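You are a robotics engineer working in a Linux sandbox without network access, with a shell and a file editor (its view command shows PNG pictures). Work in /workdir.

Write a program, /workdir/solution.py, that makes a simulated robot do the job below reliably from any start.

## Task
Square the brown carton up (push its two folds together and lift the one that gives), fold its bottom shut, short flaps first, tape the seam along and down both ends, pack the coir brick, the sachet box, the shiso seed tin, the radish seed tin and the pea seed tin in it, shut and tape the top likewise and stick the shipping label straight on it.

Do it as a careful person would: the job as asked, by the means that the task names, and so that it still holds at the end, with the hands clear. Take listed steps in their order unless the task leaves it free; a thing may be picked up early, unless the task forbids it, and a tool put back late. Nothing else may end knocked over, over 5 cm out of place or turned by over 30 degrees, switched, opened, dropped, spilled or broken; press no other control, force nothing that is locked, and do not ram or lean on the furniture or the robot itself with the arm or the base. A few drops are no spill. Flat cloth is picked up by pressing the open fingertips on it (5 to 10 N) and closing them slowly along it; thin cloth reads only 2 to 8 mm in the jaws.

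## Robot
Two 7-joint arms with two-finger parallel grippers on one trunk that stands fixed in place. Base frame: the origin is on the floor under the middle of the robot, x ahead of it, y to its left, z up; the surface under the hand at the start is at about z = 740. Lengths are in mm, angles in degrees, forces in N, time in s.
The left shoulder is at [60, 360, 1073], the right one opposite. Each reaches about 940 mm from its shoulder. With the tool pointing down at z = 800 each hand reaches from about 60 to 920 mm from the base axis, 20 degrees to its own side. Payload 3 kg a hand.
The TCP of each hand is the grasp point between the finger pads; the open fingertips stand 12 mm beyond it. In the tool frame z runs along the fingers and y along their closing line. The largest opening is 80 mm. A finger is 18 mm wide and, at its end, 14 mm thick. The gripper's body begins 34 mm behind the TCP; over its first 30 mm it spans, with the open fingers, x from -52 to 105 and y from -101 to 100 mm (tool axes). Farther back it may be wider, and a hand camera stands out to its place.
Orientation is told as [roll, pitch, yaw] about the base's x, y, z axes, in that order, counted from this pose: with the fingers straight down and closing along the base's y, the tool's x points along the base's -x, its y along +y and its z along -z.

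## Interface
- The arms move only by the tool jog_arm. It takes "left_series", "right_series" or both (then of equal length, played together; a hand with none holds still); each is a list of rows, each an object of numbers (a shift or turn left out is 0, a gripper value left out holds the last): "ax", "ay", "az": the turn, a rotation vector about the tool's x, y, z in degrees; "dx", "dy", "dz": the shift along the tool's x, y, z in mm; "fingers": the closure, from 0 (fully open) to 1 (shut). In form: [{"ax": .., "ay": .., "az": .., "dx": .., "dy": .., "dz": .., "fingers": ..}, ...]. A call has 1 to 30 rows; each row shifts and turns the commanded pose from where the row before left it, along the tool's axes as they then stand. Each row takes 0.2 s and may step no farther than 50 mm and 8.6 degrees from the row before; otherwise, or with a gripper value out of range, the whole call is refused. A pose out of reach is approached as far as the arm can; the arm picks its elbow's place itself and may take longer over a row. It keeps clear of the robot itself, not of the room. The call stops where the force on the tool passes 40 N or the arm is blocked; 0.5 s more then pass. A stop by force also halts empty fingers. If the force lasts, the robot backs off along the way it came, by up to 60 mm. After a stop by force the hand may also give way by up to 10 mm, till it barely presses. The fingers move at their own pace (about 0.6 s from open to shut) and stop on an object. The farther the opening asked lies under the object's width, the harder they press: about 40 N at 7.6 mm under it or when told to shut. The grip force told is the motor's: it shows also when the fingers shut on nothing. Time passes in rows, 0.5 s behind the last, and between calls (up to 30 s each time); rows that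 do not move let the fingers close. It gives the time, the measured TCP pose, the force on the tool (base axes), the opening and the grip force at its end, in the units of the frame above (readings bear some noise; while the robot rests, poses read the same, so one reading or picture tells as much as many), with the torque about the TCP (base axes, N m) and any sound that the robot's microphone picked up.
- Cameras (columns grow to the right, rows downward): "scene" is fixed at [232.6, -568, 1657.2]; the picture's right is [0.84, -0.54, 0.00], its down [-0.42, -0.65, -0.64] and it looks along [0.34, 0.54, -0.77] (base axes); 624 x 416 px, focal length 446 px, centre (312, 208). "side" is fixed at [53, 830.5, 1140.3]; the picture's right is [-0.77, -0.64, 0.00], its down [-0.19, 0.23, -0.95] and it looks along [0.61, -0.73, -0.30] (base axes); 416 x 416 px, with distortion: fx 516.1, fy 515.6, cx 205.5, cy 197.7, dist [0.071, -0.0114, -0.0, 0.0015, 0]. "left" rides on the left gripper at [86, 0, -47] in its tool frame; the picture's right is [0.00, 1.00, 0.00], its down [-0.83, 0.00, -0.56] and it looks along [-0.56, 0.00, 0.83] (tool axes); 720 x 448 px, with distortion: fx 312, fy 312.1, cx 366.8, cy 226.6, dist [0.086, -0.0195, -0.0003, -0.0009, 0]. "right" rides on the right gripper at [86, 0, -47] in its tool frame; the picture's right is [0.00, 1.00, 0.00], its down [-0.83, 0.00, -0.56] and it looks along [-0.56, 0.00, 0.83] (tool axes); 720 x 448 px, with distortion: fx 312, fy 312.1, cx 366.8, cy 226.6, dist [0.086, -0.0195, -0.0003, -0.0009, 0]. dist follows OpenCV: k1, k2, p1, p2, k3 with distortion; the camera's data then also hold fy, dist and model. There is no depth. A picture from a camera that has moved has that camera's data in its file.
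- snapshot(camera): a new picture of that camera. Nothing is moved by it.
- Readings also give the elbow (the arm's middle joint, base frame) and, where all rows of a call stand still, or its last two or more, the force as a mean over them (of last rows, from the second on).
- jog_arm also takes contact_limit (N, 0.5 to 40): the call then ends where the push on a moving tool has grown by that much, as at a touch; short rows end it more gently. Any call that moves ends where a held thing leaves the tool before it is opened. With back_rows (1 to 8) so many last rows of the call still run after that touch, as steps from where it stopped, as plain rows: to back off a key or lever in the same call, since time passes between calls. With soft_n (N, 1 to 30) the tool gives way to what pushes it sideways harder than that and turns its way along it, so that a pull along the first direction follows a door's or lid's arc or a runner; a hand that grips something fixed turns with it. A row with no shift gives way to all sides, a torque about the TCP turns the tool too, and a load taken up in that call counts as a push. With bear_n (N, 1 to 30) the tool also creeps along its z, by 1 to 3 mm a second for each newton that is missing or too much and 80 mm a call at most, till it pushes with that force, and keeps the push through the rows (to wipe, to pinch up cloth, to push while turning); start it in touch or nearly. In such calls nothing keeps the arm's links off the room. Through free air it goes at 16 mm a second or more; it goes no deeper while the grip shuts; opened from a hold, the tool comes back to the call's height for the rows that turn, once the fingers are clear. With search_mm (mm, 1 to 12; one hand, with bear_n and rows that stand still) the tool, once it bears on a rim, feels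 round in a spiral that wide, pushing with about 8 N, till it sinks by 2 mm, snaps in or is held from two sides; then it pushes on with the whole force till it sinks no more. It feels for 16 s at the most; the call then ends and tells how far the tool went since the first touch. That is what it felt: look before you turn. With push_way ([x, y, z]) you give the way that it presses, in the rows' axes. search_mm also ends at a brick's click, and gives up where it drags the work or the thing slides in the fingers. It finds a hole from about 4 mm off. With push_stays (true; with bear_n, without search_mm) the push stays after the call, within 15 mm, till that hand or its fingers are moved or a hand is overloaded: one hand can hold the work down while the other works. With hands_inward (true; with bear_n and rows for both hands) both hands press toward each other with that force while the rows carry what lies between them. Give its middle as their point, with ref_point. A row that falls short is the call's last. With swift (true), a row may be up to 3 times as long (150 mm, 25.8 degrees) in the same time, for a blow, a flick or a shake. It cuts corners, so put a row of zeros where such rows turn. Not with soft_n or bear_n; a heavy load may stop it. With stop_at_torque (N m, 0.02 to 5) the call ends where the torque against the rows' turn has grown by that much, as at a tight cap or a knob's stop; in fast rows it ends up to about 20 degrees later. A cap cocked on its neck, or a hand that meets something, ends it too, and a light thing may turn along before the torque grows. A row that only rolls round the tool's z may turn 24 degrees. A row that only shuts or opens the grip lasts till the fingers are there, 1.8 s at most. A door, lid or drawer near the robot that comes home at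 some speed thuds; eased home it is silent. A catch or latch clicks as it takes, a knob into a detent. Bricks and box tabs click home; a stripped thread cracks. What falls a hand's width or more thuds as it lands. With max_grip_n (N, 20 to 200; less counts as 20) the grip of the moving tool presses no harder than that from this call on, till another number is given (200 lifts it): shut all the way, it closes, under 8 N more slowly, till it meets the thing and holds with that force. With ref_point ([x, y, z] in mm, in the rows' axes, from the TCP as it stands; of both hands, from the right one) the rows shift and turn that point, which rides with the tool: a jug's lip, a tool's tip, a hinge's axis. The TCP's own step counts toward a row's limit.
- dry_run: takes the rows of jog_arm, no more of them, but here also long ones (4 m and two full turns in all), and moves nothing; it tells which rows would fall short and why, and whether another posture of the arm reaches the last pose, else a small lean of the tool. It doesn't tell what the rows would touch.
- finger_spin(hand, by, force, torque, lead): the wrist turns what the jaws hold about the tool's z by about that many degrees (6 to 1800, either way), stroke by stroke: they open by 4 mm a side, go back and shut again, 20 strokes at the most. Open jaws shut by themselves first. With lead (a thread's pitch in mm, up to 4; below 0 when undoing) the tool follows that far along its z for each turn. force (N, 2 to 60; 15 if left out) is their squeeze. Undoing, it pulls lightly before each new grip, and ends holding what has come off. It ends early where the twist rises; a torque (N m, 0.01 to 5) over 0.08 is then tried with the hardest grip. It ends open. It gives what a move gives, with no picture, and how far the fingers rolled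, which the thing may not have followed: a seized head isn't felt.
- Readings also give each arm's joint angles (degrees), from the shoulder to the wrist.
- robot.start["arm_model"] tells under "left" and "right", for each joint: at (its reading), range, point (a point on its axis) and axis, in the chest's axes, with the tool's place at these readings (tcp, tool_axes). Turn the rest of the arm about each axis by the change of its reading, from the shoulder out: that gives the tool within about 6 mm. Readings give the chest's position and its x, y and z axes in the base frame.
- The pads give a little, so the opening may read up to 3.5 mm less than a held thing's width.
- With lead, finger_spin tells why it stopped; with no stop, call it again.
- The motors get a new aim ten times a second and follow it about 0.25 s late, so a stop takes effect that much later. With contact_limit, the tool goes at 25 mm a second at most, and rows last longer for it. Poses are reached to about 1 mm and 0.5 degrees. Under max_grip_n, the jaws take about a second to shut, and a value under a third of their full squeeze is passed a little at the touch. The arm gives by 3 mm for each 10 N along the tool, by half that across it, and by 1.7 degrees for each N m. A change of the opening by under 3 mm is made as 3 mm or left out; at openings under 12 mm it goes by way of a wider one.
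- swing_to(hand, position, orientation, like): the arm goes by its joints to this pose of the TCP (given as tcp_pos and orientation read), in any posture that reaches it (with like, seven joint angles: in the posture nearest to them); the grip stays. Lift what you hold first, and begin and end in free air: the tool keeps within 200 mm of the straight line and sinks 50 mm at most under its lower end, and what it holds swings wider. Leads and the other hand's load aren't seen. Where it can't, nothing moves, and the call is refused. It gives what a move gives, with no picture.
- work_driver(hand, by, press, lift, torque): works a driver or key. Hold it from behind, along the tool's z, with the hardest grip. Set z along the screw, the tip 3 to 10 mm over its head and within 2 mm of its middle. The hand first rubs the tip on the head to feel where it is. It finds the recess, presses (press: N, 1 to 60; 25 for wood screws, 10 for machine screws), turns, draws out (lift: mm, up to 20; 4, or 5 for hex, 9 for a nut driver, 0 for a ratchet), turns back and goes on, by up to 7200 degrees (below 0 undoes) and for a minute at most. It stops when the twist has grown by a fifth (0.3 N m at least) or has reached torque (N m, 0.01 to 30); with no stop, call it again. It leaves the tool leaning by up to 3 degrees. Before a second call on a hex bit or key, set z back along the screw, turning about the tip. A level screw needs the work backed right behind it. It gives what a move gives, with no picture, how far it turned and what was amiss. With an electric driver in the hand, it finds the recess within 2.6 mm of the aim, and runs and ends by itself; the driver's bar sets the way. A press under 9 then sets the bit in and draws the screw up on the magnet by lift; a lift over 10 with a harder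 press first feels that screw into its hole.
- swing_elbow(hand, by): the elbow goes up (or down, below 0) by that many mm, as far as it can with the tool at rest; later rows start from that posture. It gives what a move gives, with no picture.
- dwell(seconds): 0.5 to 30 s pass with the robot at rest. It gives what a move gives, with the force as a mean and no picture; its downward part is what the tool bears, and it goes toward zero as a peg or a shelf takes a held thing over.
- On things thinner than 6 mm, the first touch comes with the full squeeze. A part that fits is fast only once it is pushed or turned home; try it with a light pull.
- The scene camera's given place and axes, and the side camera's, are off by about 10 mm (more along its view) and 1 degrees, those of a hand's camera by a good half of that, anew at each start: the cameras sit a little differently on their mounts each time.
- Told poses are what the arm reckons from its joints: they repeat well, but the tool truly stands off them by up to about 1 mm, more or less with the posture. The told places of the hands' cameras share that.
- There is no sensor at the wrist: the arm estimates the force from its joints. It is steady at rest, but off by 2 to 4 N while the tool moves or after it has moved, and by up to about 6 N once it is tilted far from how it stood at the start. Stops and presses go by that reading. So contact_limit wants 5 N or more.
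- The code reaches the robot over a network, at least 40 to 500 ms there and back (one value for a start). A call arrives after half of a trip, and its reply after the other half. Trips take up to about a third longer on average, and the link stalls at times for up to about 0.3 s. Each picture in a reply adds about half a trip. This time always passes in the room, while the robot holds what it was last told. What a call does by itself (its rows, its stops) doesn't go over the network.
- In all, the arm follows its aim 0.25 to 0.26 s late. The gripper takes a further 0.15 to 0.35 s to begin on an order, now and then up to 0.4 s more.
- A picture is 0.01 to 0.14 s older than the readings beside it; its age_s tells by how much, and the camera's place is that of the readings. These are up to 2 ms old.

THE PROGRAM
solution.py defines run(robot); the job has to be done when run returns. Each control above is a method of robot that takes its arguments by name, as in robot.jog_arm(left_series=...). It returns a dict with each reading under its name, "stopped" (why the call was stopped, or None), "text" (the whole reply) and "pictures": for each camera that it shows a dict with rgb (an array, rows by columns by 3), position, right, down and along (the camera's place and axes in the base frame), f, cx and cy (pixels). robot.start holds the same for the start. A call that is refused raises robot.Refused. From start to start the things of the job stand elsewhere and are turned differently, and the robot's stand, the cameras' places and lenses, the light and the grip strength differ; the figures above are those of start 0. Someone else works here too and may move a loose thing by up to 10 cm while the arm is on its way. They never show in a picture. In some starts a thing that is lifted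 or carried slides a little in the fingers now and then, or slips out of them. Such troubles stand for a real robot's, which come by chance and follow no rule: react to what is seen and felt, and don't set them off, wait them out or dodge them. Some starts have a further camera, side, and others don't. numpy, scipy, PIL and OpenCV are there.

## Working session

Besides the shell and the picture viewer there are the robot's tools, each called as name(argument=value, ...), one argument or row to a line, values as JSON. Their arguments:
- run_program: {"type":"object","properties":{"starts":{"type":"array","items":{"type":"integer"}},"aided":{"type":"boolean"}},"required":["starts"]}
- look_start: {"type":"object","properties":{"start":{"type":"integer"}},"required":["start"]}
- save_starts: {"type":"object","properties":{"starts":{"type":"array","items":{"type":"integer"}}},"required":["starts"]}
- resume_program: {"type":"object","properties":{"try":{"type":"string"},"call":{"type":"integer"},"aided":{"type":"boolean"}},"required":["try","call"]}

Start 0 reads:
clock: 0.0
left_tcp_pos: [546.0, 390.1, 1029.5]
left_orientation: [0.1, 0.1, -0.1]
left_force: [0.0, 0.0, 0.0]
left_torque: [0.0, 0.0, 0.0]
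left_gripper_width: 80.0
left_grasp_force: 0.0
left_joint angles: [-3.1, -7.5, -0.4, 133.7, -0.2, 53.9, -3.5]
left_elbow: [101.1, 363.1, 1397.1]
right_tcp_pos: [406.9, -54.0, 1048.9]
right_orientation: [0.0, 0.0, 0.0]
right_force: [0.0, 0.0, 0.0]
right_torque: [0.0, 0.0, 0.0]
right_gripper_width: 80.0
right_grasp_force: 0.0
right_joint angles: [35.6, -13.1, 5.6, 136.6, 1.5, 56.4, 40.2]
right_elbow: [62.0, -349.2, 1398.9]
chest position: [0.0, -0.1, 1072.9]
chest axes: [[1.0, 0.0, 0.0], [0.0, 1.0, 0.0], [0.0, 0.0, 1.0]]
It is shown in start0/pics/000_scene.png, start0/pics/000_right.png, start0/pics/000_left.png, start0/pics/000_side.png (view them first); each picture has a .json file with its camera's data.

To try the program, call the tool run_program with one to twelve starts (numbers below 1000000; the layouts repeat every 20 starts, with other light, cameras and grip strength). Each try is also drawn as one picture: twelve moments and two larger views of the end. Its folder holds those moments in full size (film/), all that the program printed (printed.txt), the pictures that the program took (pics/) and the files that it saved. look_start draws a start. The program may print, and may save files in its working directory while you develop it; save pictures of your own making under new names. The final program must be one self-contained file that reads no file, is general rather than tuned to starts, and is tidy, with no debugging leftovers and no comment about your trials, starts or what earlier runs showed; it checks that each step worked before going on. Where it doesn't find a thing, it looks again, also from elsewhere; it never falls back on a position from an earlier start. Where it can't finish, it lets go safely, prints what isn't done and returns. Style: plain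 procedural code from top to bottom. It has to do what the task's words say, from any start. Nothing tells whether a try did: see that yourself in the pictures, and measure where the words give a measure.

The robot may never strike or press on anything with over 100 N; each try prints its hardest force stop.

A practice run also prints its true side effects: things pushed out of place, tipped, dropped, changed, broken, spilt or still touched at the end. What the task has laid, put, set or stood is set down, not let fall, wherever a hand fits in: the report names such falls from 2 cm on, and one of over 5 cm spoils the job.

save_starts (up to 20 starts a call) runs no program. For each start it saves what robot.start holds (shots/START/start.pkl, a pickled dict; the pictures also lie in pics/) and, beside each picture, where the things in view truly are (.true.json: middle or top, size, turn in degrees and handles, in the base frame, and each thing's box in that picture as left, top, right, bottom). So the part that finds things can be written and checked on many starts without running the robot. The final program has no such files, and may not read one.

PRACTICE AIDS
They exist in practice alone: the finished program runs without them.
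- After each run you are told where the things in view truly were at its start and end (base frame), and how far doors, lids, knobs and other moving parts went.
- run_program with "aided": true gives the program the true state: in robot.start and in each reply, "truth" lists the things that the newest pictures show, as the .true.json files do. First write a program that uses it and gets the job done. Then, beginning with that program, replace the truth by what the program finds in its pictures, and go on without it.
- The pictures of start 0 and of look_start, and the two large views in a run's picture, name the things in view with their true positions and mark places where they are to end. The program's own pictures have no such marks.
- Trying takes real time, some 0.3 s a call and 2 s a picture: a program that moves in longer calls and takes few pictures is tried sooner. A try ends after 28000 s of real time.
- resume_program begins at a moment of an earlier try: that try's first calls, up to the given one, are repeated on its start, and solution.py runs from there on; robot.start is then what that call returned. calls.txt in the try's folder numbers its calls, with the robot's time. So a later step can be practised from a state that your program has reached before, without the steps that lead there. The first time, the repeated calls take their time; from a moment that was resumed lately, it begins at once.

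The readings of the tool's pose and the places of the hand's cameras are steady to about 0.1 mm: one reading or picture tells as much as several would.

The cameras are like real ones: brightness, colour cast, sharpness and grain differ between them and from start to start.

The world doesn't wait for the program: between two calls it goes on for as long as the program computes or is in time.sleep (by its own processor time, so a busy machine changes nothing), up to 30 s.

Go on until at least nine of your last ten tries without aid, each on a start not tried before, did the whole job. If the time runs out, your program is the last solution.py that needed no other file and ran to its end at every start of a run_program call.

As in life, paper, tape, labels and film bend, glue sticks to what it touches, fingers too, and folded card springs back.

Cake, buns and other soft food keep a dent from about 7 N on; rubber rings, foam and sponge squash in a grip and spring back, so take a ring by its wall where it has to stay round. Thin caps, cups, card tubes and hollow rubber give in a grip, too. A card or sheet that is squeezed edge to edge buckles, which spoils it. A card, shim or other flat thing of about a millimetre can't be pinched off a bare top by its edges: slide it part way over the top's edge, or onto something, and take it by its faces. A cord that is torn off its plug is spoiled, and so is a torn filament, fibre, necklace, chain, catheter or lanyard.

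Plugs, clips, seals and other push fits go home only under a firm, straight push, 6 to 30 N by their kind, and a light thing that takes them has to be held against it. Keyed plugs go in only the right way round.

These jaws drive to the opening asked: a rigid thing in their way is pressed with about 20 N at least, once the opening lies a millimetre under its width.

```bash
cd /workdir; ls -laR . | head -100; for f in start0/pics/*.json; do echo $f; cat $f; echo; done; nproc; free -g; python3 -V
```

```text
.:
total 16
drwxr-xr-x  4 agent agent 4096 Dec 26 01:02 .
drwxr-xr-x 22 root  root  4096 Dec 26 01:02 ..
drwxr-xr-x  2 agent agent 4096 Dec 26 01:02 pics
drwxr-xr-x  3 agent agent 4096 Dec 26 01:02 start0

./pics:
total 8
drwxr-xr-x 2 agent agent 4096 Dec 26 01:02 .
drwxr-xr-x 4 agent agent 4096 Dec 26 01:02 ..

./start0:
total 12
drwxr-xr-x 3 agent agent 4096 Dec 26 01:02 .
drwxr-xr-x 4 agent agent 4096 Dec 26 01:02 ..
drwxr-xr-x 2 agent agent 4096 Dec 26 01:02 pics

./start0/pics:
total 1536
drwxr-xr-x 2 agent agent   4096 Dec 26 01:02 .
drwxr-xr-x 3 agent agent   4096 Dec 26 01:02 ..
-rw-r--r-- 1 agent agent    273 Jan  1  1970 000_left.json
-rw-r--r-- 1 agent agent 411716 Jan  1  1970 000_left.png
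-rw-r--r-- 1 agent agent    272 Jan  1  1970 000_right.json
-rw-r--r-- 1 agent agent 441440 Jan  1  1970 000_right.png
-rw-r--r-- 1 agent agent    197 Jan  1  1970 000_scene.json
-rw-r--r-- 1 agent agent 395765 Jan  1  1970 000_scene.png
-rw-r--r-- 1 agent agent    269 Jan  1  1970 000_side.json
-rw-r--r-- 1 agent agent 294229 Jan  1  1970 000_side.png
start0/pics/000_left.json
{"position": [459.9, 389.7, 1076.5], "right": [0.0015, 1.0, 0.0006], "down": [0.8277, -0.0016, 0.5612], "along": [0.5612, -0.0004, -0.8277], "f": 312.0, "cx": 366.8, "cy": 226.6, "fy": 312.1, "dist": [0.086, -0.0195, -0.0003, -0.0009, 0], "model": "radial", "age_s": 0.046}
start0/pics/000_right.json
{"position": [321.0, -54.2, 1096.0], "right": [-0.0001, 1.0, -0.0006], "down": [0.827, 0.0005, 0.5622], "along": [0.5622, -0.0004, -0.827], "f": 312.0, "cx": 366.8, "cy": 226.6, "fy": 312.1, "dist": [0.086, -0.0195, -0.0003, -0.0009, 0], "model": "radial", "age_s": 0.028}
start0/pics/000_scene.json
{"position": [232.6, -568.0, 1657.2], "right": [0.8425, -0.5386, 0.0], "down": [-0.4151, -0.6493, -0.6372], "along": [0.3432, 0.5369, -0.7707], "f": 446.3, "cx": 312.0, "cy": 208.0, "age_s": 0.093}
start0/pics/000_side.json
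{"position": [53.0, 830.5, 1140.3], "right": [-0.7693, -0.6389, 0.0], "down": [-0.1935, 0.233, -0.953], "along": [0.6089, -0.7331, -0.3029], "f": 516.1, "cx": 205.5, "cy": 197.7, "fy": 515.6, "dist": [0.071, -0.0114, -0.0, 0.0015, 0], "model": "radial", "age_s": 0.096}
2
               total        used        free      shared  buff/cache   available
Mem:               3           0           3           0           0           3
Swap:              0           0           0
Python 3.13.15
```

View /workdir/start0/pics/000_scene.png

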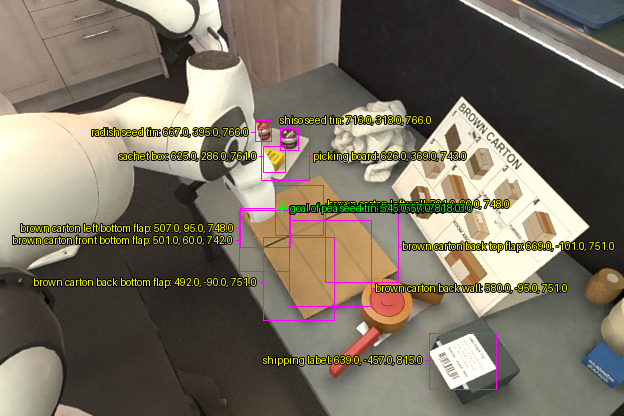

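View /workdir/start0/pics/000_right.png

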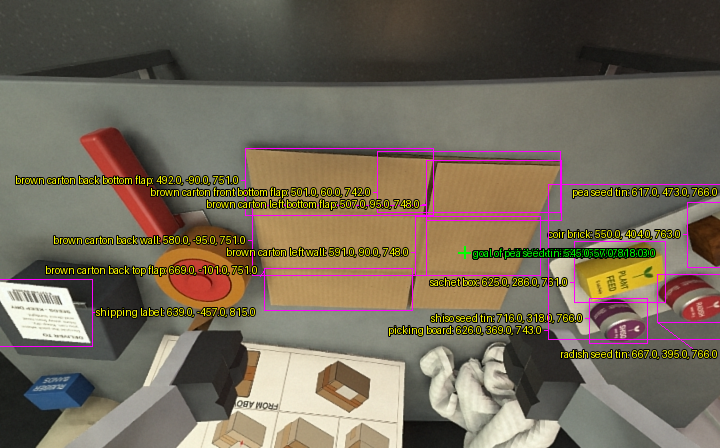

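View /workdir/start0/pics/000_left.png

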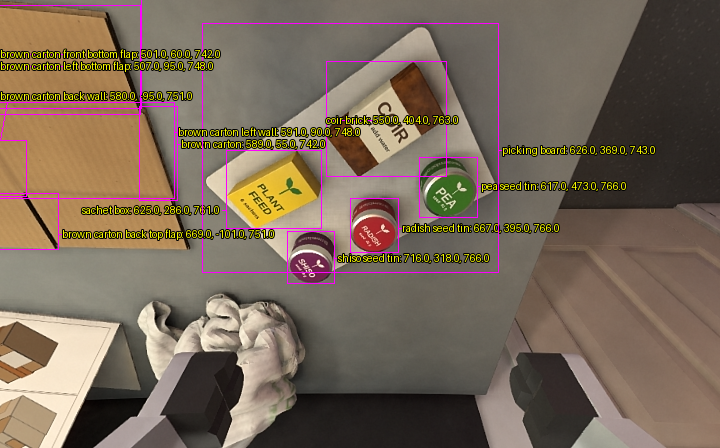

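View /workdir/start0/pics/000_side.png

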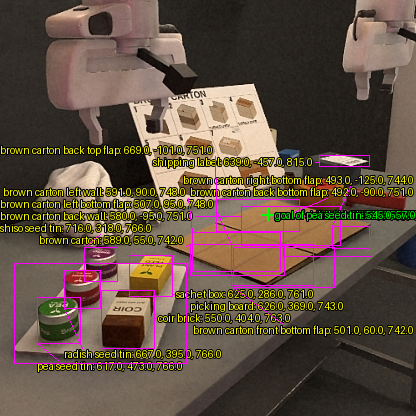

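save_starts(
  starts=[0,1,2,3,4,5,6,7,8,9,10,11,12,13,14,15,16,17,18,19],
)

```text
shots/0: start.pkl, pics/000_scene.true.json, pics/000_right.true.json, pics/000_left.true.json, pics/000_side.true.json
shots/1: start.pkl, pics/000_scene.true.json, pics/000_right.true.json, pics/000_left.true.json, pics/000_side.true.json
shots/2: start.pkl, pics/000_scene.true.json, pics/000_right.true.json, pics/000_left.true.json, pics/000_side.true.json
shots/3: start.pkl, pics/000_scene.true.json, pics/000_right.true.json, pics/000_left.true.json, pics/000_side.true.json
shots/4: start.pkl, pics/000_scene.true.json, pics/000_right.true.json, pics/000_left.true.json, pics/000_side.true.json
shots/5: start.pkl, pics/000_scene.true.json, pics/000_right.true.json, pics/000_left.true.json, pics/000_side.true.json
shots/6: start.pkl, pics/000_scene.true.json, pics/000_right.true.json, pics/000_left.true.json, pics/000_side.true.json
shots/7: start.pkl, pics/000_scene.true.json, pics/000_right.true.json, pics/000_left.true.json, pics/000_side.true.json
shots/8: start.pkl, pics/000_scene.true.json, pics/000_right.true.json, pics/000_left.true.json, pics/000_side.true.json
shots/9: start.pkl, pics/000_scene.true.json, pics/000_right.true.json, pics/000_left.true.json, pics/000_side.true.json
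shots/10: start.pkl, pics/000_scene.true.json, pics/000_right.true.json, pics/000_left.true.json, pics/000_side.true.json
shots/11: start.pkl, pics/000_scene.true.json, pics/000_right.true.json, pics/000_left.true.json, pics/000_side.true.json
shots/12: start.pkl, pics/000_scene.true.json, pics/000_right.true.json, pics/000_left.true.json, pics/000_side.true.json
shots/13: start.pkl, pics/000_scene.true.json, pics/000_right.true.json, pics/000_left.true.json, pics/000_side.true.json
shots/14: start.pkl, pics/000_scene.true.json, pics/000_right.true.json, pics/000_left.true.json, pics/000_side.true.json
shots/15: start.pkl, pics/000_scene.true.json, pics/000_right.true.json, pics/000_left.true.json, pics/000_side.true.json
shots/16: start.pkl, pics/000_scene.true.json, pics/000_right.true.json, pics/000_left.true.json, pics/000_side.true.json
shots/17: start.pkl, pics/000_scene.true.json, pics/000_right.true.json, pics/000_left.true.json, pics/000_side.true.json
shots/18: start.pkl, pics/000_scene.true.json, pics/000_right.true.json, pics/000_left.true.json, pics/000_side.true.json
shots/19: start.pkl, pics/000_scene.true.json, pics/000_right.true.json, pics/000_left.true.json, pics/000_side.true.json
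```

```bash
cd /workdir; ls -R shots/0; for f in shots/0/pics/*.true.json; do echo $f; cat $f; echo; done; python3 -c "
import pickle
s=pickle.load(open('shots/0/start.pkl','rb'))
for k,v in s.items():
    if k=='pictures':
        for c,p in v.items(): print(c,{a:(b.shape if a=='rgb' else b) for a,b in p.items()})
    else: print(k,':',v)
"; pip list 2>/dev/null
```

```text
shots/0:
pics
start.pkl

shots/0/pics:
000_left.json
000_left.png
000_left.true.json
000_right.json
000_right.png
000_right.true.json
000_scene.json
000_scene.png
000_scene.true.json
000_side.json
000_side.png
000_side.true.json
shots/0/pics/000_left.true.json
{"time_s": 0.0, "things": [{"name": "brown carton", "centre": [589.0, 55.0, 742.0], "size": [220.0, 101.0, 4.0], "yaw": -93.0, "tilt": 0, "foot_top_z": [740.0, 743.0], "box": [139, 106, 177, 200]}, {"name": "coir brick", "centre": [550.0, 404.0, 763.0], "size": [52.0, 100.0, 34.0], "yaw": 35.0, "tilt": 0, "foot_top_z": [746.0, 780.0], "box": [326, 61, 446, 176]}, {"name": "brown carton inside", "top": [545.0, 57.0, 818.0], "size": [208.0, 138.0], "yaw": -93.0}, {"name": "sachet box", "centre": [625.0, 286.0, 761.0], "size": [48.0, 85.0, 30.0], "yaw": 28.0, "tilt": 0, "foot_top_z": [746.0, 776.0], "box": [226, 150, 321, 228]}, {"name": "shiso seed tin", "centre": [716.0, 318.0, 766.0], "size": [54.0, 54.0, 40.0], "yaw": 24.0, "tilt": 0, "foot_top_z": [746.0, 786.0], "box": [287, 231, 334, 283]}, {"name": "radish seed tin", "centre": [667.0, 395.0, 766.0], "size": [54.0, 54.0, 40.0], "yaw": 34.0, "tilt": 0, "foot_top_z": [746.0, 786.0], "box": [350, 198, 398, 252]}, {"name": "pea seed tin", "centre": [617.0, 473.0, 766.0], "size": [54.0, 54.0, 40.0], "yaw": 44.0, "tilt": 0, "foot_top_z": [746.0, 786.0], "box": [419, 157, 477, 217]}, {"name": "shipping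 label", "centre": [639.0, -457.0, 815.0], "size": [76.0, 100.0, 0.0], "yaw": -101.0, "tilt": 0, "foot_top_z": [814.0, 816.0]}, {"name": "picking board", "centre": [626.0, 369.0, 743.0], "size": [190.0, 280.0, 6.0], "yaw": 32.0, "tilt": 0, "foot_top_z": [740.0, 746.0], "box": [202, 23, 498, 272]}, {"name": "brown carton back bottom flap", "centre": [492.0, -90.0, 751.0], "handles": [[460.0, -123.0, 751.0]], "moves": "turns", "axis": [-0.06, -1.0, 0.0], "pivot": [530.0, -92.0, 751.0], "now": 0.0, "shut_open": [90.0, 0.0]}, {"name": "brown carton right bottom flap", "centre": [493.0, -125.0, 744.0], "handles": [[465.0, -99.0, 744.0]], "moves": "turns", "axis": [0.06, 1.0, -0.03], "pivot": [531.0, -127.0, 744.0], "now": -0.0, "shut_open": [90.0, 0.0]}, {"name": "brown carton front bottom flap", "centre": [501.0, 60.0, 742.0], "handles": [[473.0, 97.0, 742.0]], "moves": "turns", "axis": [0.06, 1.0, 0.0], "pivot": [539.0, 58.0, 742.0], "now": 0.0, "shut_open": [90.0, 0.0], "box": [-16, -1, 141, 108]}, {"name": "brown carton back wall", "centre": [580.0, -95.0, 751.0], "moves": "turns", "axis": [-1.0, 0.06, 0.0], "pivot": [574.0, -205.0, 749.0], "now": 178.0, "shut_open": [90.0, 0.0], "box": [-12, 140, 26, 196]}, {"name": "brown carton left bottom flap", "centre": [507.0, 95.0, 748.0], "handles": [[476.0, 73.0, 749.0]], "moves": "turns", "axis": [-0.06, -1.0, 0.03], "pivot": [545.0, 92.0, 748.0], "now": 0.0, "shut_open": [90.0, 0.0], "box": [-16, 5, 140, 114]}, {"name": "brown carton left wall", "centre": [591.0, 90.0, 748.0], "moves": "turns", "axis": [-1.0, 0.06, 0.0], "pivot": [587.0, 15.0, 749.0], "now": 2.0, "shut_open": [90.0, 0.0], "box": [-13, 102, 174, 198]}, {"name": "brown carton back top flap", "centre": [669.0, -101.0, 751.0], "handles": [[699.0, -102.0, 751.0]],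 "moves": "turns", "axis": [0.06, 1.0, 0.0], "pivot": [631.0, -98.0, 751.0], "now": 0.0, "shut_open": [90.0, 0.0], "box": [-11, 193, 58, 249]}]}
shots/0/pics/000_right.true.json
{"time_s": 0.0, "things": [{"name": "brown carton", "centre": [589.0, 55.0, 742.0], "size": [220.0, 101.0, 4.0], "yaw": -93.0, "tilt": 0, "foot_top_z": [740.0, 743.0]}, {"name": "coir brick", "centre": [550.0, 404.0, 763.0], "size": [52.0, 100.0, 34.0], "yaw": 35.0, "tilt": 0, "foot_top_z": [746.0, 780.0], "box": [687, 202, 743, 267]}, {"name": "brown carton inside", "top": [545.0, 57.0, 818.0], "size": [208.0, 138.0], "yaw": -93.0}, {"name": "sachet box", "centre": [625.0, 286.0, 761.0], "size": [48.0, 85.0, 30.0], "yaw": 28.0, "tilt": 0, "foot_top_z": [746.0, 776.0], "box": [574, 241, 665, 302]}, {"name": "shiso seed tin", "centre": [716.0, 318.0, 766.0], "size": [54.0, 54.0, 40.0], "yaw": 24.0, "tilt": 0, "foot_top_z": [746.0, 786.0], "box": [589, 298, 647, 343]}, {"name": "radish seed tin", "centre": [667.0, 395.0, 766.0], "size": [54.0, 54.0, 40.0], "yaw": 34.0, "tilt": 0, "foot_top_z": [746.0, 786.0], "box": [657, 274, 728, 322]}, {"name": "pea seed tin", "centre": [617.0, 473.0, 766.0], "size": [54.0, 54.0, 40.0], "yaw": 44.0, "tilt": 0, "foot_top_z": [746.0, 786.0], "box": [737, 258, 743, 276]}, {"name": "shipping label", "centre": [639.0, -457.0, 815.0], "size": [76.0, 100.0, 0.0], "yaw": -101.0, "tilt": 0, "foot_top_z": [814.0, 816.0], "box": [-12, 279, 92, 346]}, {"name": "picking board", "centre": [626.0, 369.0, 743.0], "size": [190.0, 280.0, 6.0], "yaw": 32.0, "tilt": 0, "foot_top_z": [740.0, 746.0], "box": [548, 184, 744, 339]}, {"name": "brown carton back bottom flap", "centre": [492.0, -90.0, 751.0], "handles": [[460.0, -123.0, 751.0]], "moves": "turns", "axis": [-0.06, -1.0, 0.0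], "pivot": [530.0, -92.0, 751.0], "now": 0.0, "shut_open": [90.0, 0.0], "box": [245, 148, 433, 215]}, {"name": "brown carton right bottom flap", "centre": [493.0, -125.0, 744.0], "handles": [[465.0, -99.0, 744.0]], "moves": "turns", "axis": [0.06, 1.0, -0.03], "pivot": [531.0, -127.0, 744.0], "now": -0.0, "shut_open": [90.0, 0.0]}, {"name": "brown carton front bottom flap", "centre": [501.0, 60.0, 742.0], "handles": [[473.0, 97.0, 742.0]], "moves": "turns", "axis": [0.06, 1.0, 0.0], "pivot": [539.0, 58.0, 742.0], "now": 0.0, "shut_open": [90.0, 0.0], "box": [377, 151, 560, 212]}, {"name": "brown carton back wall", "centre": [580.0, -95.0, 751.0], "moves": "turns", "axis": [-1.0, 0.06, 0.0], "pivot": [574.0, -205.0, 749.0], "now": 178.0, "shut_open": [90.0, 0.0], "box": [252, 205, 426, 275]}, {"name": "brown carton left bottom flap", "centre": [507.0, 95.0, 748.0], "handles": [[476.0, 73.0, 749.0]], "moves": "turns", "axis": [-0.06, -1.0, 0.03], "pivot": [545.0, 92.0, 748.0], "now": 0.0, "shut_open": [90.0, 0.0], "box": [426, 160, 561, 220]}, {"name": "brown carton left wall", "centre": [591.0, 90.0, 748.0], "moves": "turns", "axis": [-1.0, 0.06, 0.0], "pivot": [587.0, 15.0, 749.0], "now": 2.0, "shut_open": [90.0, 0.0], "box": [415, 216, 540, 275]}, {"name": "brown carton back top flap", "centre": [669.0, -101.0, 751.0], "handles": [[699.0, -102.0, 751.0]], "moves": "turns", "axis": [0.06, 1.0, 0.0], "pivot": [631.0, -98.0, 751.0], "now": 0.0, "shut_open": [90.0, 0.0], "box": [264, 268, 412, 310]}]}
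shots/0/pics/000_scene.true.json
{"time_s": 0.0, "things": [{"name": "brown carton", "centre": [589.0, 55.0, 742.0], "size": [220.0, 101.0, 4.0], "yaw": -93.0, "tilt": 0, "foot_top_z": [740.0, 743.0]}, {"name": "coir brick", "centre": [550.0, 404.0, 763.0], "size": [52.0, 100.0, 34.0], "yaw": 35.0, "tilt": 0, "foot_top_z": [746.0, 780.0]}, {"name": "brown carton inside", "top": [545.0, 57.0, 818.0], "size": [208.0, 138.0], "yaw": -93.0}, {"name": "sachet box", "centre": [625.0, 286.0, 761.0], "size": [48.0, 85.0, 30.0], "yaw": 28.0, "tilt": 0, "foot_top_z": [746.0, 776.0], "box": [263, 146, 285, 172]}, {"name": "shiso seed tin", "centre": [716.0, 318.0, 766.0], "size": [54.0, 54.0, 40.0], "yaw": 24.0, "tilt": 0, "foot_top_z": [746.0, 786.0], "box": [280, 128, 298, 150]}, {"name": "radish seed tin", "centre": [667.0, 395.0, 766.0], "size": [54.0, 54.0, 40.0], "yaw": 34.0, "tilt": 0, "foot_top_z": [746.0, 786.0], "box": [255, 120, 271, 141]}, {"name": "pea seed tin", "centre": [617.0, 473.0, 766.0], "size": [54.0, 54.0, 40.0], "yaw": 44.0, "tilt": 0, "foot_top_z": [746.0, 786.0]}, {"name": "shipping label", "centre": [639.0, -457.0, 815.0], "size": [76.0, 100.0, 0.0], "yaw": -101.0, "tilt": 0, "foot_top_z": [814.0, 816.0], "box": [429, 333, 496, 389]}, {"name": "picking board", "centre": [626.0, 369.0, 743.0], "size": [190.0, 280.0, 6.0], "yaw": 32.0, "tilt": 0, "foot_top_z": [740.0, 746.0], "box": [261, 127, 309, 180]}, {"name": "brown carton back bottom flap", "centre": [492.0, -90.0, 751.0], "handles": [[460.0, -123.0, 751.0]], "moves": "turns", "axis": [-0.06, -1.0, 0.0], "pivot": [530.0, -92.0, 751.0], "now": 0.0, "shut_open": [90.0, 0.0], "box": [263, 237, 334, 320]}, {"name": "brown carton right bottom flap", "centre": [493.0, -125.0, 744.0], "handles": [[465.0, -99.0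, 744.0]], "moves": "turns", "axis": [0.06, 1.0, -0.03], "pivot": [531.0, -127.0, 744.0], "now": -0.0, "shut_open": [90.0, 0.0]}, {"name": "brown carton front bottom flap", "centre": [501.0, 60.0, 742.0], "handles": [[473.0, 97.0, 742.0]], "moves": "turns", "axis": [0.06, 1.0, 0.0], "pivot": [539.0, 58.0, 742.0], "now": 0.0, "shut_open": [90.0, 0.0], "box": [239, 210, 289, 271]}, {"name": "brown carton back wall", "centre": [580.0, -95.0, 751.0], "moves": "turns", "axis": [-1.0, 0.06, 0.0], "pivot": [574.0, -205.0, 749.0], "now": 178.0, "shut_open": [90.0, 0.0], "box": [289, 220, 371, 306]}, {"name": "brown carton left bottom flap", "centre": [507.0, 95.0, 748.0], "handles": [[476.0, 73.0, 749.0]], "moves": "turns", "axis": [-0.06, -1.0, 0.03], "pivot": [545.0, 92.0, 748.0], "now": 0.0, "shut_open": [90.0, 0.0], "box": [240, 208, 290, 247]}, {"name": "brown carton left wall", "centre": [591.0, 90.0, 748.0], "moves": "turns", "axis": [-1.0, 0.06, 0.0], "pivot": [587.0, 15.0, 749.0], "now": 2.0, "shut_open": [90.0, 0.0], "box": [275, 185, 323, 235]}, {"name": "brown carton back top flap", "centre": [669.0, -101.0, 751.0], "handles": [[699.0, -102.0, 751.0]], "moves": "turns", "axis": [0.06, 1.0, 0.0], "pivot": [631.0, -98.0, 751.0], "now": 0.0, "shut_open": [90.0, 0.0], "box": [325, 210, 398, 282]}]}
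shots/0/pics/000_side.true.json
{"time_s": 0.0, "things": [{"name": "brown carton", "centre": [589.0, 55.0, 742.0], "size": [220.0, 101.0, 4.0], "yaw": -93.0, "tilt": 0, "foot_top_z": [740.0, 743.0], "box": [190, 244, 284, 275]}, {"name": "coir brick", "centre": [550.0, 404.0, 763.0], "size": [52.0, 100.0, 34.0], "yaw": 35.0, "tilt": 0, "foot_top_z": [746.0, 780.0], "box": [101, 290, 154, 348]}, {"name": "brown carton inside", "top": [545.0, 57.0, 818.0], "size": [208.0, 138.0], "yaw": -93.0}, {"name": "sachet box", "centre": [625.0, 286.0, 761.0], "size": [48.0, 85.0, 30.0], "yaw": 28.0, "tilt": 0, "foot_top_z": [746.0, 776.0], "box": [129, 255, 172, 296]}, {"name": "shiso seed tin", "centre": [716.0, 318.0, 766.0], "size": [54.0, 54.0, 40.0], "yaw": 24.0, "tilt": 0, "foot_top_z": [746.0, 786.0], "box": [84, 247, 117, 281]}, {"name": "radish seed tin", "centre": [667.0, 395.0, 766.0], "size": [54.0, 54.0, 40.0], "yaw": 34.0, "tilt": 0, "foot_top_z": [746.0, 786.0], "box": [64, 270, 100, 308]}, {"name": "pea seed tin", "centre": [617.0, 473.0, 766.0], "size": [54.0, 54.0, 40.0], "yaw": 44.0, "tilt": 0, "foot_top_z": [746.0, 786.0], "box": [37, 297, 80, 343]}, {"name": "shipping label", "centre": [639.0, -457.0, 815.0], "size": [76.0, 100.0, 0.0], "yaw": -101.0, "tilt": 0, "foot_top_z": [814.0, 816.0], "box": [319, 155, 369, 166]}, {"name": "picking board", "centre": [626.0, 369.0, 743.0], "size": [190.0, 280.0, 6.0], "yaw": 32.0, "tilt": 0, "foot_top_z": [740.0, 746.0], "box": [14, 263, 186, 363]}, {"name": "brown carton back bottom flap", "centre": [492.0, -90.0, 751.0], "handles": [[460.0, -123.0, 751.0]], "moves": "turns", "axis": [-0.06, -1.0, 0.0], "pivot": [530.0, -92.0, 751.0], "now": 0.0, "shut_open": [90.0, 0.0], "box": [283, 216, 371, 256]}, {"name": "brown carton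 right bottom flap", "centre": [493.0, -125.0, 744.0], "handles": [[465.0, -99.0, 744.0]], "moves": "turns", "axis": [0.06, 1.0, -0.03], "pivot": [531.0, -127.0, 744.0], "now": -0.0, "shut_open": [90.0, 0.0], "box": [332, 226, 369, 248]}, {"name": "brown carton front bottom flap", "centre": [501.0, 60.0, 742.0], "handles": [[473.0, 97.0, 742.0]], "moves": "turns", "axis": [0.06, 1.0, 0.0], "pivot": [539.0, 58.0, 742.0], "now": 0.0, "shut_open": [90.0, 0.0], "box": [233, 247, 334, 287]}, {"name": "brown carton back wall", "centre": [580.0, -95.0, 751.0], "moves": "turns", "axis": [-1.0, 0.06, 0.0], "pivot": [574.0, -205.0, 749.0], "now": 178.0, "shut_open": [90.0, 0.0], "box": [241, 206, 340, 245]}, {"name": "brown carton left bottom flap", "centre": [507.0, 95.0, 748.0], "handles": [[476.0, 73.0, 749.0]], "moves": "turns", "axis": [-0.06, -1.0, 0.03], "pivot": [545.0, 92.0, 748.0], "now": 0.0, "shut_open": [90.0, 0.0], "box": [231, 244, 313, 285]}, {"name": "brown carton left wall", "centre": [591.0, 90.0, 748.0], "moves": "turns", "axis": [-1.0, 0.06, 0.0], "pivot": [587.0, 15.0, 749.0], "now": 2.0, "shut_open": [90.0, 0.0], "box": [192, 232, 280, 271]}, {"name": "brown carton back top flap", "centre": [669.0, -101.0, 751.0], "handles": [[699.0, -102.0, 751.0]], "moves": "turns", "axis": [0.06, 1.0, 0.0], "pivot": [631.0, -98.0, 751.0], "now": 0.0, "shut_open": [90.0, 0.0], "box": [216, 199, 299, 231]}]}
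stopped : None
text : clock: 0.0
left_tcp_pos: [546.0, 390.1, 1029.5]
left_orientation: [0.1, 0.1, -0.1]
left_force: [0.0, 0.0, 0.0]
left_torque: [0.0, 0.0, 0.0]
left_gripper_width: 80.0
left_grasp_force: 0.0
left_joint angles: [-3.1, -7.5, -0.4, 133.7, -0.2, 53.9, -3.5]
left_elbow: [101.1, 363.1, 1397.1]
right_tcp_pos: [406.9, -54.0, 1048.9]
right_orientation: [0.0, 0.0, 0.0]
right_force: [0.0, 0.0, 0.0]
right_torque: [0.0, 0.0, 0.0]
right_gripper_width: 80.0
right_grasp_force: 0.0
right_joint angles: [35.6, -13.1, 5.6, 136.6, 1.5, 56.4, 40.2]
right_elbow: [62.0, -349.2, 1398.9]
chest position: [0.0, -0.1, 1072.9]
chest axes: [[1.0, 0.0, 0.0], [0.0, 1.0, 0.0], [0.0, 0.0, 1.0]]
clock : 0.0
left_tcp_pos : [546.0, 390.1, 1029.5]
left_orientation : [0.1, 0.1, -0.1]
left_force : [0.0, 0.0, 0.0]
left_torque : [0.0, 0.0, 0.0]
left_gripper_width : 80.0
left_grasp_force : 0.0
left_joint angles : [-3.1, -7.5, -0.4, 133.7, -0.2, 53.9, -3.5]
left_elbow : [101.1, 363.1, 1397.1]
right_tcp_pos : [406.9, -54.0, 1048.9]
right_orientation : [0.0, 0.0, 0.0]
right_force : [0.0, 0.0, 0.0]
right_torque : [0.0, 0.0, 0.0]
right_gripper_width : 80.0
right_grasp_force : 0.0
right_joint angles : [35.6, -13.1, 5.6, 136.6, 1.5, 56.4, 40.2]
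right_elbow : [62.0, -349.2, 1398.9]
chest position : [0.0, -0.1, 1072.9]
chest axes : [[1.0, 0.0, 0.0], [0.0, 1.0, 0.0], [0.0, 0.0, 1.0]]
scene {'position': array([ 232.6, -568. , 1657.2]), 'right': array([ 0.8425, -0.5386,  0.    ]), 'down': array([-0.4151, -0.6493, -0.6372]), 'along': array([ 0.3432,  0.5369, -0.7707]), 'f': 446.3, 'cx': 312.0, 'cy': 208.0, 'age_s': 0.093, 'rgb': (416, 624, 3)}
right {'position': array([ 321. ,  -54.2, 1096. ]), 'right': array([-1.e-04,  1.e+00, -6.e-04]), 'down': array([8.270e-01, 5.000e-04, 5.622e-01]), 'along': array([ 5.622e-01, -4.000e-04, -8.270e-01]), 'f': 312.0, 'cx': 366.8, 'cy': 226.6, 'fy': 312.1, 'dist': array([ 0.086 , -0.0195, -0.0003, -0.0009,  0.    ]), 'model': 'radial', 'age_s': 0.028, 'rgb': (448, 720, 3)}
left {'position': array([ 459.9,  389.7, 1076.5]), 'right': array([1.5e-03, 1.0e+00, 6.0e-04]), 'down': array([ 0.8277, -0.0016,  0.5612]), 'along': array([ 5.612e-01, -4.000e-04, -8.277e-01]), 'f': 312.0, 'cx': 366.8, 'cy': 226.6, 'fy': 312.1, 'dist': array([ 0.086 , -0.0195, -0.0003, -0.0009,  0.    ]), 'model': 'radial', 'age_s': 0.046, 'rgb': (448, 720, 3)}
side {'position': array([  53. ,  830.5, 1140.3]), 'right': array([-0.7693, -0.6389,  0.    ]), 'down': array([-0.1935,  0.233 , -0.953 ]), 'along': array([ 0.6089, -0.7331, -0.3029]), 'f': 516.1, 'cx': 205.5, 'cy': 197.7, 'fy': 515.6, 'dist': array([ 0.071 , -0.0114, -0.    ,  0.0015,  0.    ]), 'model': 'radial', 'age_s': 0.096, 'rgb': (416, 416, 3)}
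arm_model : {'left': {'at': [-3.09, -7.46, -0.4, 133.67, -0.15, 53.88, -3.5], 'range': [[-164.0, 164.0], [-99.0, 99.0], [-164.0, 164.0], [6.0, 174.0], [-164.0, 164.0], [-33.0, 179.0], [-209.0, 119.0]], 'point': [[60.0, 360.0, 0.0], [60.0, 360.0, 0.0], [19.0, 357.8, 313.3], [100.7, 362.8, 324.0], [458.6, 384.5, 163.8], [458.6, 384.5, 163.8], [546.3, 389.8, 56.6]], 'axis': [[0.0, 0.0, -1.0], [-0.054, 0.9985, 0.0], [0.1296, 0.007, -0.9915], [-0.0609, 0.9981, -0.0009], [-0.8054, -0.0486, 0.5907], [-0.0594, 0.9982, 0.0012], [0.0016, -0.0012, 1.0]], 'slides': [False, False, False, False, False, False, False], 'tcp': [546.1, 389.9, -43.4], 'tool_axes': [[-1.0, 0.0016, 0.0016], [0.0016, 1.0, 0.0011], [-0.0016, 0.0012, -1.0]]}, 'right': {'at': [35.59, -13.14, 5.63, 136.64, 1.54, 56.43, 40.22], 'range': [[-164.0, 164.0], [-99.0, 99.0], [-164.0, 164.0], [6.0, 174.0], [-164.0, 164.0], [-33.0, 179.0], [-209.0, 119.0]], 'point': [[60.0, -360.0, 0.0], [60.0, -360.0, 0.0], [1.6, -401.8, 307.7], [61.9, -348.7, 326.4], [339.6, -110.9, 182.8], [339.6, -110.9, 182.8], [406.8, -54.0, 75.9]], 'axis': [[0.0, 0.0, 1.0], [-0.582, 0.8132, 0.0], [-0.1848, -0.1323, 0.9738], [-0.6569, 0.7537, -0.0223], [0.6362, 0.5382, -0.5528], [-0.6458, 0.7635, 0.0001], [0.0001, 0.0002, -1.0]], 'slides': [False, False, False, False, False, False, False], 'tcp': [406.8, -54.0, -24.1], 'tool_axes': [[-1.0, -0.0001, -0.0001], [-0.0001, 1.0, 0.0002], [0.0001, 0.0002, -1.0]]}}
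```

```bash
cd /workdir; python3 -c "
import cv2, numpy as np
ims=[]
for i in range(20):
    im=cv2.imread(f'shots/{i}/pics/000_scene.png')
    cv2.putText(im,str(i),(5,25),0,1,(0,255,255),2)
    ims.append(im)
print([im.shape for im in ims])
ims=[cv2.resize(im,(624,416)) for im in ims]
for k in range(2):
    sub=ims[k*10:k*10+10]+[np.zeros_like(ims[0])]*2
    g=np.vstack([np.hstack(sub[r*3:r*3+3]) for r in range(4)])
    cv2.imwrite(f'/tmp/scenes{k}.png',g)
"; python3 -c "import scipy, cv2, PIL, numpy; print(scipy.__version__, cv2.__version__, numpy.__version__)"; python3 -c "import mujoco"; python3 -c "import matplotlib"; python3 -c "import torch"; python3 -c "import sklearn"
```

```text
[(416, 624, 3), (416, 624, 3), (416, 624, 3), (416, 624, 3), (416, 624, 3), (416, 624, 3), (416, 624, 3), (416, 624, 3), (416, 624, 3), (416, 624, 3), (416, 624, 3), (416, 624, 3), (416, 624, 3), (416, 624, 3), (416, 624, 3), (416, 624, 3), (416, 624, 3), (416, 624, 3), (416, 624, 3), (416, 624, 3)]
1.16.1 4.12.0 2.3.5Traceback (most recent call last):
  File "<string>", line 1, in <module>
    import matplotlib
ModuleNotFoundError: No module named 'matplotlib'
Traceback (most recent call last):
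  File "<string>", line 1, in <module>
    import torch
ModuleNotFoundError: No module named 'torch'
Traceback (most recent call last):
  File "<string>", line 1, in <module>
    import sklearn
ModuleNotFoundError: No module named 'sklearn'
```

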